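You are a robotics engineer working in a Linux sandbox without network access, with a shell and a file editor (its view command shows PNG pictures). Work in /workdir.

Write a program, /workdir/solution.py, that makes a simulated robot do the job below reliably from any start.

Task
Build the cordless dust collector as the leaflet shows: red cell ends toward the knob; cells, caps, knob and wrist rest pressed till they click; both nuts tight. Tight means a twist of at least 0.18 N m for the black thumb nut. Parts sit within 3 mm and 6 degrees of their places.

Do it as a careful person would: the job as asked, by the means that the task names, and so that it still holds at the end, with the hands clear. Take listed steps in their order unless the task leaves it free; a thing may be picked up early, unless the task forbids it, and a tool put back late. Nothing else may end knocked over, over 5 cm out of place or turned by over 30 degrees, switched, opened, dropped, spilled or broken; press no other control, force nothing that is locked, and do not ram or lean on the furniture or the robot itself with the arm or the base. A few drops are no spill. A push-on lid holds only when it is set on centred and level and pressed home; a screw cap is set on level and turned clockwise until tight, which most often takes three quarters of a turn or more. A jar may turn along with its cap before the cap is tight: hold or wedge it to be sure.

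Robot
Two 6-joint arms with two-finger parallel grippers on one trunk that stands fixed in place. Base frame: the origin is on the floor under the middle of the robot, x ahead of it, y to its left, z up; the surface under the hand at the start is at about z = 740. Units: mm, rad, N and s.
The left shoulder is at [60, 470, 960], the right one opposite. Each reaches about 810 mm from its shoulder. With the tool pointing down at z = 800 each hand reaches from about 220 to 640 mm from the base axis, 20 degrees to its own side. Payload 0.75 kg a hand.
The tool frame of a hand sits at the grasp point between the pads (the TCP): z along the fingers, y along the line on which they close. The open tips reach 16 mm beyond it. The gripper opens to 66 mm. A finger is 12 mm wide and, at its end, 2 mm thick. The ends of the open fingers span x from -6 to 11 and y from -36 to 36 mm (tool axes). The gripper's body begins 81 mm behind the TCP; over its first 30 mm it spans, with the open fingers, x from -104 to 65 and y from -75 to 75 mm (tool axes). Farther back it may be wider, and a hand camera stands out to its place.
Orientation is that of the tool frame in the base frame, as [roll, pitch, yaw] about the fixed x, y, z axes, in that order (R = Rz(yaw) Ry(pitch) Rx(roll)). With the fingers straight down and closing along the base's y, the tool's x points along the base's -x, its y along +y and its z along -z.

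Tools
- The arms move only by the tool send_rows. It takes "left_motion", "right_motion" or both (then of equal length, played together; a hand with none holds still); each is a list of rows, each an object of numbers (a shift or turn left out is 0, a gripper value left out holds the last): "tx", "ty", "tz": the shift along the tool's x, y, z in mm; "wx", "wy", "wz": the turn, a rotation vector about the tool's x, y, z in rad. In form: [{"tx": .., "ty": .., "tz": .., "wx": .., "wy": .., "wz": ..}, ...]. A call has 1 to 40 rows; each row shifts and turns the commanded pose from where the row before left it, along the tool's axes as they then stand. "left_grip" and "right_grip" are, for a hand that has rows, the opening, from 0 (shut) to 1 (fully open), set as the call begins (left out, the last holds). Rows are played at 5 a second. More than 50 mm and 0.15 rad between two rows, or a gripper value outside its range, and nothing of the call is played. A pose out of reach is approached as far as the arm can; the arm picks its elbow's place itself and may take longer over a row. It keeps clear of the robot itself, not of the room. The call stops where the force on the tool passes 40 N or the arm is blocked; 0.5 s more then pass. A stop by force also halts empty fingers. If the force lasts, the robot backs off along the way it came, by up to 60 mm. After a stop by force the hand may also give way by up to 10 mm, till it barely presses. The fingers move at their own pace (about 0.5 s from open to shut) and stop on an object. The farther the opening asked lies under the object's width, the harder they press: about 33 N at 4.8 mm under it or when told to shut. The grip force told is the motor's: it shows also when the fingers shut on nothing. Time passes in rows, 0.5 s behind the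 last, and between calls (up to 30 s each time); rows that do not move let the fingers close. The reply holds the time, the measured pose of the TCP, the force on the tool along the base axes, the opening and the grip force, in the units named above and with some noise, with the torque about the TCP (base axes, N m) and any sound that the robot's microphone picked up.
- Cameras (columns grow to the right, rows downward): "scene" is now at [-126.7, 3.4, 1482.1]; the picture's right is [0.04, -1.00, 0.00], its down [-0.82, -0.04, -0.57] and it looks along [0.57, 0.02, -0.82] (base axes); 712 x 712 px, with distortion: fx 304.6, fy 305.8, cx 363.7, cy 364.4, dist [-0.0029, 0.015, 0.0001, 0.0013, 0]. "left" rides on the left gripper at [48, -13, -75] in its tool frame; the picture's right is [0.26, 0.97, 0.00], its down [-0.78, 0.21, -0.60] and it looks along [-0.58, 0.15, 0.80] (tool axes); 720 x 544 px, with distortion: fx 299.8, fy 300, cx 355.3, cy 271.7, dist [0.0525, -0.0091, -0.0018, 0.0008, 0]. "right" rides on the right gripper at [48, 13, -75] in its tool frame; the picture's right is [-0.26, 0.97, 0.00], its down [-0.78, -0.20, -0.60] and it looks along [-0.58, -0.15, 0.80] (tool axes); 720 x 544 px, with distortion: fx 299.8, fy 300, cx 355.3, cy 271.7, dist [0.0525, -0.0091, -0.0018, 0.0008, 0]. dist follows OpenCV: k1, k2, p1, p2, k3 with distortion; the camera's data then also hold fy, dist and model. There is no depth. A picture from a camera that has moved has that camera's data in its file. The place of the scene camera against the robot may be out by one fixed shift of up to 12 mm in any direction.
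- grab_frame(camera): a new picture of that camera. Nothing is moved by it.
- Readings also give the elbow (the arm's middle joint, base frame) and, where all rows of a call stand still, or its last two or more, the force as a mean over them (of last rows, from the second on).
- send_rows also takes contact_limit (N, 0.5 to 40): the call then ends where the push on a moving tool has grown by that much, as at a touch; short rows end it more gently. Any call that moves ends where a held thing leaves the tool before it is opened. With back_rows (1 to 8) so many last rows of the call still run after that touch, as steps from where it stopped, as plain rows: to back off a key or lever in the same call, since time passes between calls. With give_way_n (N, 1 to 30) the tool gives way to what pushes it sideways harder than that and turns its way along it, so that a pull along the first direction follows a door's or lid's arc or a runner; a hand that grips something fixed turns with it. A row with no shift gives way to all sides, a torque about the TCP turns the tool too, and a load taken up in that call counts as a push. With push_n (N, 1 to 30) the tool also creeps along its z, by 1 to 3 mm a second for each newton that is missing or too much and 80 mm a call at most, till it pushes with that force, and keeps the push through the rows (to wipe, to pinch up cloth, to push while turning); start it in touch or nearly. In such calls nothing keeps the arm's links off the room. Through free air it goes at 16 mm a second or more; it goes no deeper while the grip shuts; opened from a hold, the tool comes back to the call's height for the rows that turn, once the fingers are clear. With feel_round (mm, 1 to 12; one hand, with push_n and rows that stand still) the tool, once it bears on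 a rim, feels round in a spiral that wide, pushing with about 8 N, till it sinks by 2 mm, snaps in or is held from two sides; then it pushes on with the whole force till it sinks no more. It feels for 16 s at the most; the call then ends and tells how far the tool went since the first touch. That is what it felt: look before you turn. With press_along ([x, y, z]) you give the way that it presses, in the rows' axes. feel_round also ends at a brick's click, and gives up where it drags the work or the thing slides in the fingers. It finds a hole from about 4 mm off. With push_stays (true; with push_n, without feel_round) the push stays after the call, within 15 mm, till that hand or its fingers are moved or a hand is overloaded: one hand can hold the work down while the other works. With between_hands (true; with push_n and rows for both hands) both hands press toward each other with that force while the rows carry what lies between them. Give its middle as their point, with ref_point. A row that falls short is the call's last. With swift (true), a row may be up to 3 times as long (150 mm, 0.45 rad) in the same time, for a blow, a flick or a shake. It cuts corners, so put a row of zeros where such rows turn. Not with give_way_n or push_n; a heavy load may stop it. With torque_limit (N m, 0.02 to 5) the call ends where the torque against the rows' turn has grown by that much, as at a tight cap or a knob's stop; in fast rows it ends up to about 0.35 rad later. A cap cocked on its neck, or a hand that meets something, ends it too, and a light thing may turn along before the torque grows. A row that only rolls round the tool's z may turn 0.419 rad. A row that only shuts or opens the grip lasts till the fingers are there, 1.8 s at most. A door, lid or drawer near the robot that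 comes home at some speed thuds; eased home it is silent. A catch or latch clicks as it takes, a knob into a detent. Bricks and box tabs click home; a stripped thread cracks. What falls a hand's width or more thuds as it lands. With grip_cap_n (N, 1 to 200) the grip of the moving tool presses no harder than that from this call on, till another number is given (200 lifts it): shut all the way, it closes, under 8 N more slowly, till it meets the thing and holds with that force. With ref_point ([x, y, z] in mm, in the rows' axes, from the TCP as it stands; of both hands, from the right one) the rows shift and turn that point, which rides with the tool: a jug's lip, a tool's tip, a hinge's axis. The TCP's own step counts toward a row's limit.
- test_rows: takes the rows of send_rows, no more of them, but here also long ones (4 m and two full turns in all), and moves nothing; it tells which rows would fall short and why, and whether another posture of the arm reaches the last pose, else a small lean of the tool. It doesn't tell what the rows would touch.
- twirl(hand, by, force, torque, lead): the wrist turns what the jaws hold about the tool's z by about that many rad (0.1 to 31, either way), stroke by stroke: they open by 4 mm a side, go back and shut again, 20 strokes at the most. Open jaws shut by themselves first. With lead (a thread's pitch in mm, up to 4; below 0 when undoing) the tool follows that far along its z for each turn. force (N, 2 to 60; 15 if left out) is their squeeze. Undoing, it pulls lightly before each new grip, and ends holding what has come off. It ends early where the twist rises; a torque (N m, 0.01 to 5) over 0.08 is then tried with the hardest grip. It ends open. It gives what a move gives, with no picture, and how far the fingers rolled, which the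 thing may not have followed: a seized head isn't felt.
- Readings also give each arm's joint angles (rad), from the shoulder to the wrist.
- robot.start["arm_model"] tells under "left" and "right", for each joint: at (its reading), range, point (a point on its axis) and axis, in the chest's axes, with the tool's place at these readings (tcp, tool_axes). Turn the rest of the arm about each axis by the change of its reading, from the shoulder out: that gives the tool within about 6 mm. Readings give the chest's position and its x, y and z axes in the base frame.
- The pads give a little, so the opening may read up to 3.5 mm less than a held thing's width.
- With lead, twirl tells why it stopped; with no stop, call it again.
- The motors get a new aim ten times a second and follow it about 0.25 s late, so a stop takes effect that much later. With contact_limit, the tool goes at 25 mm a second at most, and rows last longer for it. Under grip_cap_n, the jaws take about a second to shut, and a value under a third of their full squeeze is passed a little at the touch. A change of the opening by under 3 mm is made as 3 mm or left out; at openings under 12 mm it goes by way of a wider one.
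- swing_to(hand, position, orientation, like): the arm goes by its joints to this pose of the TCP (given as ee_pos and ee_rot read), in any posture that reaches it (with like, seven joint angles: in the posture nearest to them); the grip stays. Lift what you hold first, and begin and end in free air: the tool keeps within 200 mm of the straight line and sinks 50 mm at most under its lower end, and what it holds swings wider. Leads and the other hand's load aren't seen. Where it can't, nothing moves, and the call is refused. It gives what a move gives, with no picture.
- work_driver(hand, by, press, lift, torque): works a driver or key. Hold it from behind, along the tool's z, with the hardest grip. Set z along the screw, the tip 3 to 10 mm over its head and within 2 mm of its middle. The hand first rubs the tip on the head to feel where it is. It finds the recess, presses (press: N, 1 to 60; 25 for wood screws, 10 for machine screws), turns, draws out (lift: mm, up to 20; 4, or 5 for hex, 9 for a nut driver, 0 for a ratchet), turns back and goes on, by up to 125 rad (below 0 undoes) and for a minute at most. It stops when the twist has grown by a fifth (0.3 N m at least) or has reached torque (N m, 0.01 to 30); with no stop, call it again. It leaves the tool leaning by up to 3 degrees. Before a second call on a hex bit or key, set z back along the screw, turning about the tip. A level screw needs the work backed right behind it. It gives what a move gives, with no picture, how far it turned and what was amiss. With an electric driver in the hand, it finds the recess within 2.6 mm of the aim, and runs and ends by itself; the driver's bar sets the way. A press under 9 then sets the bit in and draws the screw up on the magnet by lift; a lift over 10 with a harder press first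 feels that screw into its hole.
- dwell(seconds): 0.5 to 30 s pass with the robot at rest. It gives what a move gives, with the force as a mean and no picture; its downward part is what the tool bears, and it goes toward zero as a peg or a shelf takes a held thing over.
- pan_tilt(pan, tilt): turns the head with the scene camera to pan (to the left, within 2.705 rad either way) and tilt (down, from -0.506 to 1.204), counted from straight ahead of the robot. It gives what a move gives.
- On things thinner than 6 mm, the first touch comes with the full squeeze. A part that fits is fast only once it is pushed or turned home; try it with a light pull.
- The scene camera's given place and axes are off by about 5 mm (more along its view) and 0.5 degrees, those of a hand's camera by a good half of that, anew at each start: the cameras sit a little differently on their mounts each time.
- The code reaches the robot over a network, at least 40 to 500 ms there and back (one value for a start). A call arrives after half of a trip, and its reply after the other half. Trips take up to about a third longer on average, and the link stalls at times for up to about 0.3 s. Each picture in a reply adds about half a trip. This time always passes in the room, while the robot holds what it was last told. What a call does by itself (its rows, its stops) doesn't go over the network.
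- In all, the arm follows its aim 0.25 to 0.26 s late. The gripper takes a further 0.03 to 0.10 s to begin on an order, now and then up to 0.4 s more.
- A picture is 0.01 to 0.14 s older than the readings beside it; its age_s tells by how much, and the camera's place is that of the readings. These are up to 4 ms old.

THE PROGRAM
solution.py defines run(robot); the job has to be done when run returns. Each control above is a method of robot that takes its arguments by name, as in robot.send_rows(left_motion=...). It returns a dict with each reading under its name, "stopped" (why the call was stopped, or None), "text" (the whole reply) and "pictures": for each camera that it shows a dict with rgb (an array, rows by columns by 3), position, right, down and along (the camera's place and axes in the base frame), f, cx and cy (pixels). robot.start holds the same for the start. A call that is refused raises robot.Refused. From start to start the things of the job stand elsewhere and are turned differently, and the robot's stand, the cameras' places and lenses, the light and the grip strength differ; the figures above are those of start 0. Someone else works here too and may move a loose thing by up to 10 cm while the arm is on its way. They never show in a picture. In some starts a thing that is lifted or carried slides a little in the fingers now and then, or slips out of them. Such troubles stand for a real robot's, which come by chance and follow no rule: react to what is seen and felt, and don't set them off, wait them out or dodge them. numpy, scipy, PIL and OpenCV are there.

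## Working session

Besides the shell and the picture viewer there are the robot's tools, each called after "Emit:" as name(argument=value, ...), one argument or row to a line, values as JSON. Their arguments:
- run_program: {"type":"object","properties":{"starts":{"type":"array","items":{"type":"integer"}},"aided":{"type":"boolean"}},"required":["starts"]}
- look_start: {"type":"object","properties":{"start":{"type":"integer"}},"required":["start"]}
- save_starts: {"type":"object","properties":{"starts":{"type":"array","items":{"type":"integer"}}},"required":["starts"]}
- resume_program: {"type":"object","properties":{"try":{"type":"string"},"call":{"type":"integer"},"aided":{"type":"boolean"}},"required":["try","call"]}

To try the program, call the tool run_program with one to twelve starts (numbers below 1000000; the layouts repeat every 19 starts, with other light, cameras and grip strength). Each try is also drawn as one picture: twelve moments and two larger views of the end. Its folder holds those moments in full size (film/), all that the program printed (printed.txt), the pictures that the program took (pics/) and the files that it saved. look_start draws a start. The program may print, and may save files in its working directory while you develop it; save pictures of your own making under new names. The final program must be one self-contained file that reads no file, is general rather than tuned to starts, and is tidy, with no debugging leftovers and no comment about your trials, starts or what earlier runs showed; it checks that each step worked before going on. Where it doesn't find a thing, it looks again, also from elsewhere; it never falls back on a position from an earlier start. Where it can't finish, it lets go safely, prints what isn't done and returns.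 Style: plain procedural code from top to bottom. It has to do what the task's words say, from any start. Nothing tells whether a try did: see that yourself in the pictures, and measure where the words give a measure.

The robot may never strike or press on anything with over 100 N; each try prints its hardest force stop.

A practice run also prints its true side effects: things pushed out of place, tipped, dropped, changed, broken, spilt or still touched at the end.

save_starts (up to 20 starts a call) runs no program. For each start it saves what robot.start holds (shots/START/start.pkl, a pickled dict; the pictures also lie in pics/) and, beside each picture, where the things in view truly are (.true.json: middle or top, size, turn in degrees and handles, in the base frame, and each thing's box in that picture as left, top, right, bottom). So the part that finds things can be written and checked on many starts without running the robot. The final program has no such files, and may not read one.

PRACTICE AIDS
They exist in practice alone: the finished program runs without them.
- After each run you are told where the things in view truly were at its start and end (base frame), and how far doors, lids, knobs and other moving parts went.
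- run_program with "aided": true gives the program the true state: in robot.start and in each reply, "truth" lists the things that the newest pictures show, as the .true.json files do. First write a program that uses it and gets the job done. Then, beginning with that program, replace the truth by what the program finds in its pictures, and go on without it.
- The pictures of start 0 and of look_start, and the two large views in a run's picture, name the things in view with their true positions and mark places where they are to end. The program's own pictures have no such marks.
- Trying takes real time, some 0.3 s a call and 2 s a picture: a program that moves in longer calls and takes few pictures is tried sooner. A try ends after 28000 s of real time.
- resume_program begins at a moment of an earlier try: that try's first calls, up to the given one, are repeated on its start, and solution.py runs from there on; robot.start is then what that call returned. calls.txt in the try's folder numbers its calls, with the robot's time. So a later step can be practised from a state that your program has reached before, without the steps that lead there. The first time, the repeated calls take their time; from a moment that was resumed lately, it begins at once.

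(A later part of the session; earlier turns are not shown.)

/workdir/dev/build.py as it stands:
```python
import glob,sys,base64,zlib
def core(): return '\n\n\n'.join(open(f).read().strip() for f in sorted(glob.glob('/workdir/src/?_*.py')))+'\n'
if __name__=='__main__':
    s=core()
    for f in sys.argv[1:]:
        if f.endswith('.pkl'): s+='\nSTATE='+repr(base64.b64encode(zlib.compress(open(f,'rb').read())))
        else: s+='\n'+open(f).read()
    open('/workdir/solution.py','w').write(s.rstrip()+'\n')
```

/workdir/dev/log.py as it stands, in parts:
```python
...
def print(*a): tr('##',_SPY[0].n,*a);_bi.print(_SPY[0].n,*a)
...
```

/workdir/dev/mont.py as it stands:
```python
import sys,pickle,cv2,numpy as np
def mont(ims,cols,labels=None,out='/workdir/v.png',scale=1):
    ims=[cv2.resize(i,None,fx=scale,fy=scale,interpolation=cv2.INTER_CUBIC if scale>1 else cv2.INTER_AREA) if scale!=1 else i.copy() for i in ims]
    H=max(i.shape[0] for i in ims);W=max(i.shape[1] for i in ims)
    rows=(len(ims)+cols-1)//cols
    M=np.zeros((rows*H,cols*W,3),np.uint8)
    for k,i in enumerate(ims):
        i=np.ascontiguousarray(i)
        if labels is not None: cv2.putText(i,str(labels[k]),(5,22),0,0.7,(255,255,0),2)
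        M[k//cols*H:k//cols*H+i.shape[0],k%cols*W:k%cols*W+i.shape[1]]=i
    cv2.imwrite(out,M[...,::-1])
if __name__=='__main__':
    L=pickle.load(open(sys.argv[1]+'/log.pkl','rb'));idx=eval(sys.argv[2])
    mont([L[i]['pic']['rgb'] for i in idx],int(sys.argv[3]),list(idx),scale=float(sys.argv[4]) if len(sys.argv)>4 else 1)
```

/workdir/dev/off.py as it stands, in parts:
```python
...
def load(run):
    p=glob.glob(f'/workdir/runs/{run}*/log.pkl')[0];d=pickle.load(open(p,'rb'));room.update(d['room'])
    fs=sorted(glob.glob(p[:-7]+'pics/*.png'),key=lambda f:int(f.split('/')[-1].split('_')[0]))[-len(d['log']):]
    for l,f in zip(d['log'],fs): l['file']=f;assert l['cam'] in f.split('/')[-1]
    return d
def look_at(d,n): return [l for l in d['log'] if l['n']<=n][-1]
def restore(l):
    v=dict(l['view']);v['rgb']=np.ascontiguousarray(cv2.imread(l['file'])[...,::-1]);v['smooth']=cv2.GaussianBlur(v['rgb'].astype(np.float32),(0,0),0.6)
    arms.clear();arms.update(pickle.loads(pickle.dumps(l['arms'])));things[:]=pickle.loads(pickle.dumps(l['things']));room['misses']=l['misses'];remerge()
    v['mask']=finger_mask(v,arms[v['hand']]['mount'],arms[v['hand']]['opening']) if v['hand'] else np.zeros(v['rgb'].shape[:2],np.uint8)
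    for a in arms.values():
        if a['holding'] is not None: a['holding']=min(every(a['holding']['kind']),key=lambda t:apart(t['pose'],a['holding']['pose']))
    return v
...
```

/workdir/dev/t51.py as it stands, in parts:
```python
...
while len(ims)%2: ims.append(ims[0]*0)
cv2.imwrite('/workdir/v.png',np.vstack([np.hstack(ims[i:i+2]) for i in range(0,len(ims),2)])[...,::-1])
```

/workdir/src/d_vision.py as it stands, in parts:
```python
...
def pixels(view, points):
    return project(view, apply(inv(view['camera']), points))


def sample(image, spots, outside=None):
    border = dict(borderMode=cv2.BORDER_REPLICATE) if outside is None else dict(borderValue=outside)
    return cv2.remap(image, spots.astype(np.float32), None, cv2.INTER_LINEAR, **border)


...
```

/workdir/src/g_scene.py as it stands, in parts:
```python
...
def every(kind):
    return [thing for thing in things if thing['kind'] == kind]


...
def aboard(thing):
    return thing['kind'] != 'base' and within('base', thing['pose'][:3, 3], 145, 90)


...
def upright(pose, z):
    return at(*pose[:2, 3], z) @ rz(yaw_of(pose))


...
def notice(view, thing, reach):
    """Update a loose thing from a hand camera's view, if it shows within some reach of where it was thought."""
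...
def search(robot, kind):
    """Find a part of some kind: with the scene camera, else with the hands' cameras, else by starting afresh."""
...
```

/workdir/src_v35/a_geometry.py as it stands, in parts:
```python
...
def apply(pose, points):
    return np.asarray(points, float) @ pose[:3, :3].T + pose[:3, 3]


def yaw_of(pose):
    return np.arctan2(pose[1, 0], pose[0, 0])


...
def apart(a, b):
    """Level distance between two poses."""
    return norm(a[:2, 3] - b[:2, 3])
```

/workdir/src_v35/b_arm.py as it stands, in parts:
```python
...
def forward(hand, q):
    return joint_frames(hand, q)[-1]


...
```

```bash
cd /workdir; grep -l 'slipped' runs/*/trace.txt runs/*/printed.txt 2>/dev/null; python3 - <<'E'
import pickle,glob,numpy as np
np.set_printoptions(suppress=True,precision=1,linewidth=170)
for p in sorted(glob.glob('runs/0[23]*/log.pkl')):
    try: d=pickle.load(open(p,'rb'))
    except Exception as e: continue
    C=d.get('calls',[])
    for i,c in enumerate(C):
        if 'left the tool' in str(c['reply'].get('stopped')):
            print(p,c['n'],c['reply']['stopped'])
            for k in C[i-3:i+3]:
                r=k['reply']
                if 'left_ee_pos' in r: print('   ',k['n'],k['name'],r['clock'],np.array(r['left_ee_pos']),r['left_opening'],np.array(r['right_ee_pos']),r['right_opening'],[l for l in r['text'].split('\n') if 'heard' in l])
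E
```

```text
runs/035_start41/trace.txt
runs/035_start43/trace.txt
runs/035_start48/trace.txt
runs/035_start41/printed.txt
runs/035_start43/printed.txt
runs/035_start48/printed.txt
runs/033_start0/log.pkl 674 stopped in row 3 (right hand): the held thing left the tool; the commanded pose is now the measured one
    672 send_rows 1011.7 [ 313.   595.1 1056.6] 20.3 [404.5 -43.6 856.3] 12.2 []
    674 send_rows 1013.5 [ 312.9  595.2 1056.6] 20.3 [404.7 -45.9 856.7] 0.0 []
    676 send_rows 1015.0 [ 313.   595.1 1056.6] 20.3 [404.6 -45.3 856.4] 0.0 []
runs/034_start45/log.pkl 200 stopped in row 4 (right hand): the held thing left the tool; the commanded pose is now the measured one
    197 send_rows 314.9 [ 308.5  589.4 1053.4] 66.1 [ 463.8 -257.5  768.9] 16.6 []
    198 send_rows 316.5 [ 308.5  589.4 1053.4] 66.1 [ 464.  -257.2  795.1] 16.6 []
    200 send_rows 319.0 [ 308.5  589.4 1053.4] 66.1 [ 464.2 -255.9  891.3] 0.0 []
    201 swing_to 320.0 [ 308.5  589.4 1053.4] 66.1 [ 463.9 -256.   891.6] 0.0 []
    202 send_rows 323.2 [ 308.5  589.4 1053.4] 66.1 [ 339.3 -105.6  810. ] 0.0 []
runs/035_start40/log.pkl 844 stopped in row 39 (left hand): the held thing left the tool; the commanded pose is now the measured one
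    841 send_rows 1357.2 [282.1  40.8 857.1] 37.4 [ 313.9 -592.6 1055.2] 37.4 []
    842 send_rows 1358.4 [282.2  42.2 857.1] 24.4 [ 313.9 -592.6 1055.2] 37.4 []
    843 send_rows 1371.7 [281.   47.  856.4] 24.4 [ 313.9 -592.6 1055.2] 37.4 []
    844 send_rows 1383.5 [291.1  42.1 857.2] 0.0 [ 313.9 -592.6 1055.2] 37.4 []
    845 send_rows 1385.2 [291.   42.9 857.3] 43.7 [ 313.9 -592.6 1055.2] 37.4 []
    846 send_rows 1386.0 [290.   44.9 875. ] 43.7 [ 313.9 -592.6 1055.2] 37.4 []
runs/035_start41/log.pkl 207 stopped in row 4 (right hand): the held thing left the tool; the commanded pose is now the measured one
    204 send_rows 392.2 [ 315.2  592.6 1058. ] 37.2 [ 499.5 -441.2  757.6] 16.5 []
    205 send_rows 394.0 [ 315.2  592.6 1058. ] 37.2 [ 499.7 -440.8  783.6] 16.5 []
    207 send_rows 397.0 [ 315.2  592.6 1058. ] 37.2 [ 498.8 -440.1  859.2] 0.0 []
    208 send_rows 398.6 [ 315.2  592.6 1058. ] 37.2 [ 498.8 -440.1  859.2] 0.0 []
    209 send_rows 400.4 [ 315.2  592.6 1058. ] 37.2 [ 499.3 -440.1  859.1] 19.9 []
runs/035_start43/log.pkl 517 stopped in row 17 (left hand): the held thing left the tool; the commanded pose is now the measured one
    514 send_rows 866.2 [383.2 402.9 798.2] 7.2 [ 310.7 -591.4 1054. ] 66.1 []
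    516 send_rows 868.8 [381.4 405.4 905.4] 7.2 [ 310.7 -591.4 1054. ] 66.1 []
    517 send_rows 873.5 [422.1 146.3 910.3] 0.0 [ 310.7 -591.4 1054. ] 66.1 []
    518 send_rows 874.9 [422.1 146.3 910.4] 0.0 [ 310.7 -591.4 1054. ] 66.1 []
    519 send_rows 876.5 [422.8 145.7 910.3] 20.1 [ 310.7 -591.4 1054. ] 66.1 []
runs/035_start48/log.pkl 247 stopped in row 4 (right hand): the held thing left the tool; the commanded pose is now the measured one
    244 send_rows 392.9 [ 314.   595.1 1058.1] 37.3 [ 501.1 -453.7  768.3] 16.6 []
    245 send_rows 394.3 [ 313.9  595.1 1058.1] 37.3 [ 503.1 -453.4  795.3] 16.6 []
    247 send_rows 396.3 [ 313.9  595.1 1058.1] 37.3 [ 502.3 -453.5  888.9] 0.0 []
    248 send_rows 397.5 [ 313.9  595.1 1058.1] 37.3 [ 502.3 -453.5  888.9] 0.0 []
    249 send_rows 398.9 [ 313.9  595.1 1058.1] 37.3 [ 501.3 -454.   888.9] 20.0 []
```

```bash
cd /workdir; for r in runs/03[45]_*; do awk -v r=${r#runs/} '/^PLAN/{k=$2;s=0} /push|sway/{s=1} /^  held/{ if(!s) print r,k,$0}' $r/trace.txt; done | python3 -c "
import sys,re,numpy as np
for l in sys.stdin:
    v=np.array(re.search(r'\[(.*)\]',l).group(1).split(),float)
    if abs(v[:3]).max()>1.9 or abs(v[3:]).max()>3: print(l.strip())"
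```

```text
034_start39 grille   held 0.51/444 [8.0 0.2 0.5 -0.0 -0.3 -0.1]
034_start49 rest   held 0.80/89 [0.6 -0.3 0.3 0.1 9.8 0.4]
035_start41 grille   held 0.80/214 [-6.9 0.1 0.1 0.2 -0.2 -0.2]
035_start41 grille   held 0.78/208 [-7.0 -0.1 0.1 0.2 -0.1 -0.1]
035_start41 grille   held 0.75/202 [-6.7 0.0 -2.2 0.2 0.1 0.1]
035_start41 grille   held 0.75/202 [-6.9 -0.2 -0.0 0.4 0.1 -0.1]
035_start41 grille   held 0.76/205 [-7.0 -0.1 -0.0 0.3 0.0 -0.1]
035_start41 grille   held 0.73/199 [21.0 0.4 0.3 -0.2 -0.2 0.3]
035_start43 cell   held 0.76/63 [2.9 0.0 0.3 0.0 -1.1 -0.6]
035_start44 rest   held 1.00/83 [-1.2 0.0 -2.0 0.0 2.6 -0.1]
035_start44 nut   held 0.71/29 [-0.6 -1.5 -0.4 -4.3 4.3 0.1]
035_start45 rotor   held 0.80/160 [-2.0 0.3 0.6 0.0 0.5 -2.0]
035_start45 filter   held 1.00/60 [-0.4 -0.3 -7.2 -0.5 0.0 0.1]
035_start47 rotor   held 0.85/101 [0.2 0.0 -1.6 0.3 0.1 -3.3]
035_start47 rest   held 0.84/79 [-11.6 -0.1 -2.8 -0.3 -1.2 -0.0]
035_start47 grille   held 0.81/211 [-6.8 0.0 0.0 -0.4 -0.1 0.3]
035_start48 knob   held 0.91/31 [0.0 0.4 -2.2 -0.3 0.0 -0.0]
035_start48 nut   held 0.90/35 [-0.9 -0.0 -2.2 -0.1 0.2 -0.0]
035_start49 cell   held 0.95/63 [-0.2 -0.1 0.9 0.0 3.7 0.0]
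035_start55 rest   held 0.73/65 [6.0 1.0 -0.8 -0.1 7.3 0.9]
035_start55 rest   held 0.63/57 [-2.2 0.3 1.2 -0.1 8.3 0.4]
035_start55 rest   held 0.59/57 [2.0 -0.1 -0.1 -0.0 -4.6 -0.5]
035_start55 rest   held 0.64/60 [1.7 0.1 -0.1 -0.0 -3.9 -0.0]
```

```bash
cd /workdir/dev; python3 - <<'E'
from off import *
ims=[]
for run,n in (('035_start43',195),('035_start43',255),('035_start49',256),('035_start49',297)):
    d=load(run);l=look_at(d,n);v=restore(l);f=max([f for f in l['fits'] if f['kind']=='cell'][:2],key=share_of)
    print(run,l['n'],f['share'],f['pose'][:3,3],np.degrees(yaw_of(f['pose'])))
    # top view at cell's axis height, 6 px/mm
    P=upright(f['pose'],f['pose'][2,3]);g=np.arange(-55,55,1/6);X,Y=np.meshgrid(g,-g[110:-110])
    sp=pixels(v,apply(P,np.dstack([X,Y,0*X-3])));im=cv2.remap(v['rgb'],sp.astype(np.float32),None,cv2.INTER_CUBIC)
    for x in range(-30,31,10):
        for y in (-9,9): cv2.circle(im,(int((x+55)*6),int(220-y*6)),2,(255,255,0),-1)
    cv2.putText(im,f'{run[-2:]}:{n}',(5,25),0,.8,(255,0,0),2);ims.append(im)
cv2.imwrite('/workdir/v.png',np.vstack([np.hstack(ims[:2]),np.hstack(ims[2:])])[...,::-1])
E
```

```text
035_start43 195 1.0 [ 431.89 -304.45  752.96] -135.48285829495978
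035_start43 255 1.0 [ 438.37 -307.7   752.82] -135.19217141347116
035_start49 256 0.9864864864864865 [ 516.75 -360.51  753.26] -34.42301996824597
035_start49 297 0.9855072463768116 [ 517.93 -360.75  751.49] -34.28932027386848
```

View /workdir/v.png

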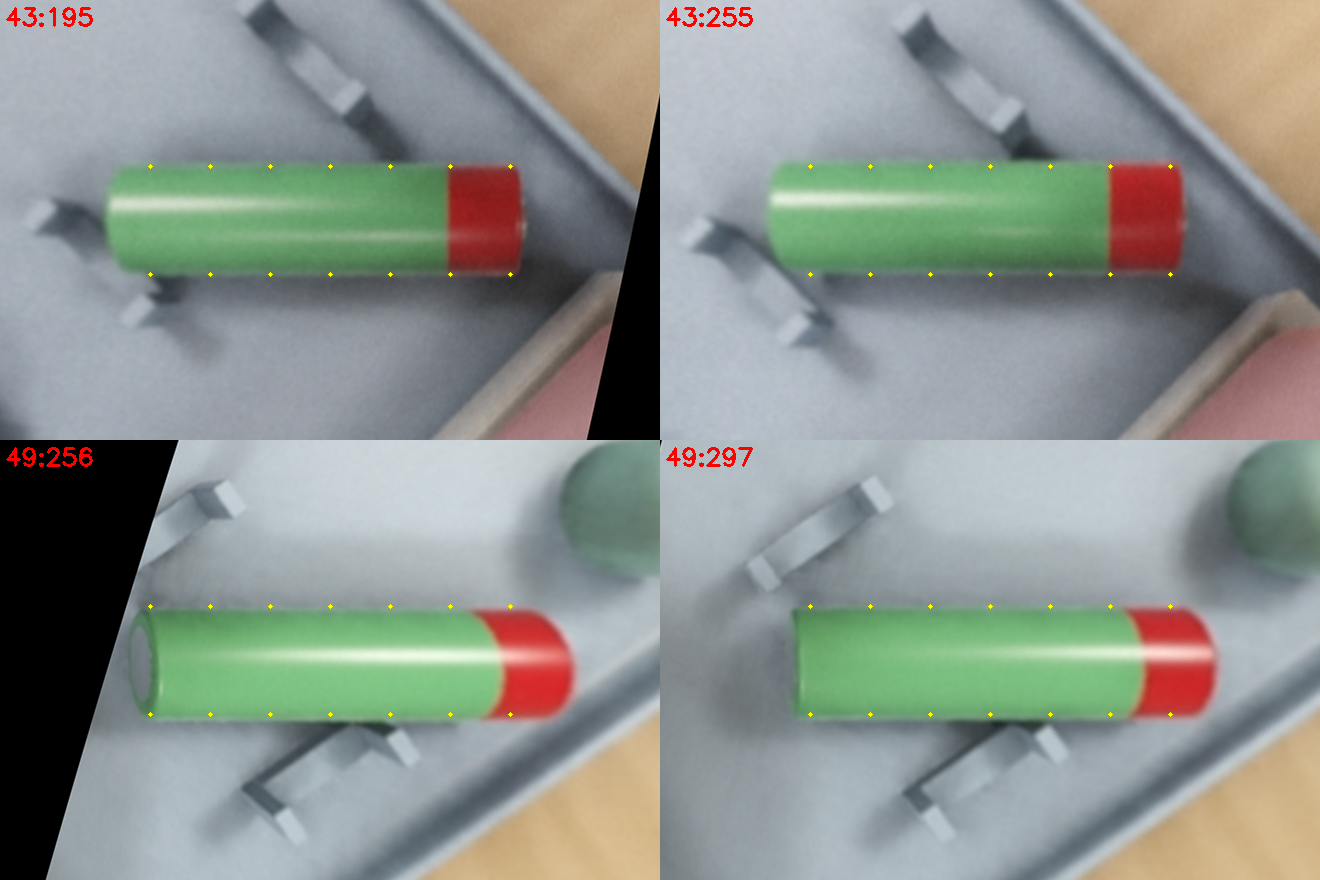

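```bash
cd /workdir/dev; cat > t53.py <<'E'
from off import *
def clutter(view,thing,along):
    grey=cv2.GaussianBlur(view['smooth'].mean(2),(0,0),1.0)
    sharp=np.hypot(*np.gradient(grey))/(grey+30)*(view['mask']==0)
    pts=np.mgrid[-7:8,12:20,-5:2:3].reshape(3,-1).T+[along,0,0]
    P=upright(thing['pose'],thing['pose'][2,3])
    return max(np.percentile(sample(sharp.astype(np.float32),pixels(view,apply(P,pts*[1,s,1]))[None]),85) for s in(-1,1))
for run in sys.argv[1:]:
    d=load(run)
    for l in d['log']:
        if l['fits'] and l['cam']!='scene' and l['fits'][0]['kind']=='cell' and l['arms'][l['cam']]['holding'] is None:
            v=restore(l);t=min(every('cell'),key=lambda t:apart(t['pose'],l['fits'][0]['prior']))
            if notice(v,t,18): print(run,l['n'],'aboard' if aboard(t) else 'tray  ',round(t['pose'][2,3]),np.round([1000*clutter(v,t,a) for a in(-14,-7,0,7,14)]))
E
(python3 t53.py 035_start40 035_start41 035_start43 035_start44 035_start45 035_start46 > /tmp/a.txt 2>&1 & python3 t53.py 035_start47 035_start48 035_start49 035_start50 035_start51 035_start55 034_start49 > /tmp/b.txt 2>&1; wait); cat /tmp/a.txt /tmp/b.txt
```

```text
035_start40 197 tray   756 [30. 19. 18. 16. 15.]
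035_start40 214 aboard 765 [80. 76. 69. 58. 53.]
035_start40 239 tray   755 [29. 23. 22. 21. 24.]
035_start40 271 tray   755 [44. 15. 11. 11. 11.]
035_start41 201 tray   746 [43. 43. 44. 45. 45.]
035_start41 214 tray   747 [41. 41. 45. 46. 46.]
035_start41 240 tray   756 [20. 18. 18. 17. 17.]
035_start41 266 tray   755 [20. 18. 16. 15. 19.]
035_start43 195 tray   753 [27. 34. 65. 73. 53.]
035_start43 206 tray   757 [18. 16. 16. 15. 14.]
035_start43 230 tray   757 [22. 15. 15. 13. 13.]
035_start43 255 tray   753 [30. 30. 79. 87. 37.]
035_start43 267 tray   752 [28. 28. 84. 90. 57.]
035_start43 278 tray   751 [29. 30. 70. 84. 64.]
035_start43 289 tray   751 [29. 31. 51. 71. 54.]
035_start43 301 tray   751 [30. 31. 41. 65. 47.]
035_start44 283 tray   758 [ 9.  9. 11. 16. 31.]
035_start44 311 tray   756 [23. 17. 15. 14. 14.]
035_start44 336 tray   756 [24. 21. 21. 20. 19.]
035_start45 200 tray   756 [23. 19. 18. 18. 18.]
035_start45 224 tray   756 [20. 17. 17. 17. 17.]
035_start45 251 tray   748 [13. 14. 15. 18. 17.]
035_start46 223 tray   759 [ 13.  13.  17.  65. 101.]
035_start46 228 tray   759 [24. 22. 21. 21. 25.]
035_start46 250 aboard 766 [31. 31. 32. 32. 31.]
035_start46 276 tray   758 [19. 17. 17. 16. 19.]
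035_start46 306 tray   759 [19. 18. 18. 18. 22.]
035_start46 327 aboard 766 [33. 33. 33. 32. 31.]
035_start47 225 tray   756 [27. 25. 24. 23. 25.]
035_start47 251 tray   757 [46. 19. 15. 13. 12.]
035_start47 278 tray   756 [48. 18. 14. 13. 12.]
035_start48 240 tray   756 [15. 15. 16. 19. 25.]
035_start48 253 tray   756 [16. 16. 16. 19. 26.]
035_start48 278 tray   756 [14. 15. 15. 15. 20.]
035_start48 306 tray   756 [16. 16. 15. 17. 23.]
035_start49 206 tray   758 [21. 19. 18. 18. 22.]
035_start49 228 aboard 768 [47. 37. 29. 20. 12.]
035_start49 256 tray   753 [61. 91. 80. 70. 58.]
035_start49 267 tray   758 [24. 18. 17. 16. 20.]
035_start49 297 tray   752 [45. 77. 89. 69. 51.]
035_start49 308 tray   752 [50. 77. 79. 67. 53.]
035_start49 319 tray   752 [54. 89. 83. 65. 53.]
035_start49 330 tray   752 [54. 83. 87. 67. 54.]
035_start49 340 tray   752 [51. 75. 95. 77. 57.]
035_start49 351 tray   751 [52. 79. 99. 79. 59.]
035_start49 360 tray   752 [57. 83. 81. 61. 55.]
035_start49 369 tray   752 [62. 85. 79. 59. 51.]
035_start50 185 tray   758 [17. 18. 19. 22. 29.]
035_start50 212 tray   758 [17. 17. 18. 20. 28.]
035_start50 237 tray   758 [19. 19. 20. 25. 44.]
035_start51 272 tray   758 [72. 16. 15. 13. 11.]
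035_start51 297 tray   758 [22. 15. 15. 13. 13.]
035_start51 322 tray   758 [34. 21. 20. 18. 20.]
035_start55 200 tray   757 [24. 17. 18. 16. 16.]
035_start55 228 tray   757 [20. 20. 19. 21. 26.]
035_start55 252 tray   757 [19. 16. 17. 16. 15.]
034_start49 198 tray   753 [49. 84. 79. 61. 46.]
034_start49 217 aboard 770 [46. 35. 22. 16. 19.]
034_start49 245 tray   758 [26. 19. 18. 17. 18.]
034_start49 271 tray   758 [20. 20. 20. 23. 27.]
```

```bash
cd /workdir/dev; cat > t54.py <<'E'
from off import *
import collections
H=collections.Counter()
for run in sorted(glob.glob('/workdir/runs/035_*')):
    d=load(run.split('/')[-1]);C={c['n']:c for c in d['calls']};P=d['plays']
    for i,p in enumerate(P):
        c=C[p['n']];g=c['args'].get(p['hand']+'_grip')
        if g==0 and len(p['aims'])==3 and np.allclose(p['aims'][0],p['aims'][-1]):
            j=i-1;zs=[]
            while P[j]['n']==p['n']-(i-j) and j>i-8:
                zs.insert(0,forward(p['hand'],P[j]['q'])[2,3]);j-=1
            z=np.array(zs)-zs[-1];z=z[z<9];H[len(z)]+=1
            if len(z)>2: print(run[-2:],p['n'],np.round(np.array(zs)-zs[-1],1))
print(H)
E
python3 t54.py
```

```text
40 514 [ 9.6 11.8  4.9  2.2  0. ]
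43 308 [19.2 17.6  3.8  3.2  2.   0. ]
47 562 [12.7 24.2  6.3 14.4  3.6  0. ]
48 36 [28.1  3.5  4.1  0. ]
51 654 [14.7 15.2  1.2  7.2  2.1  0. ]
Counter({1: 355, 2: 25, 3: 3, 4: 2})
```

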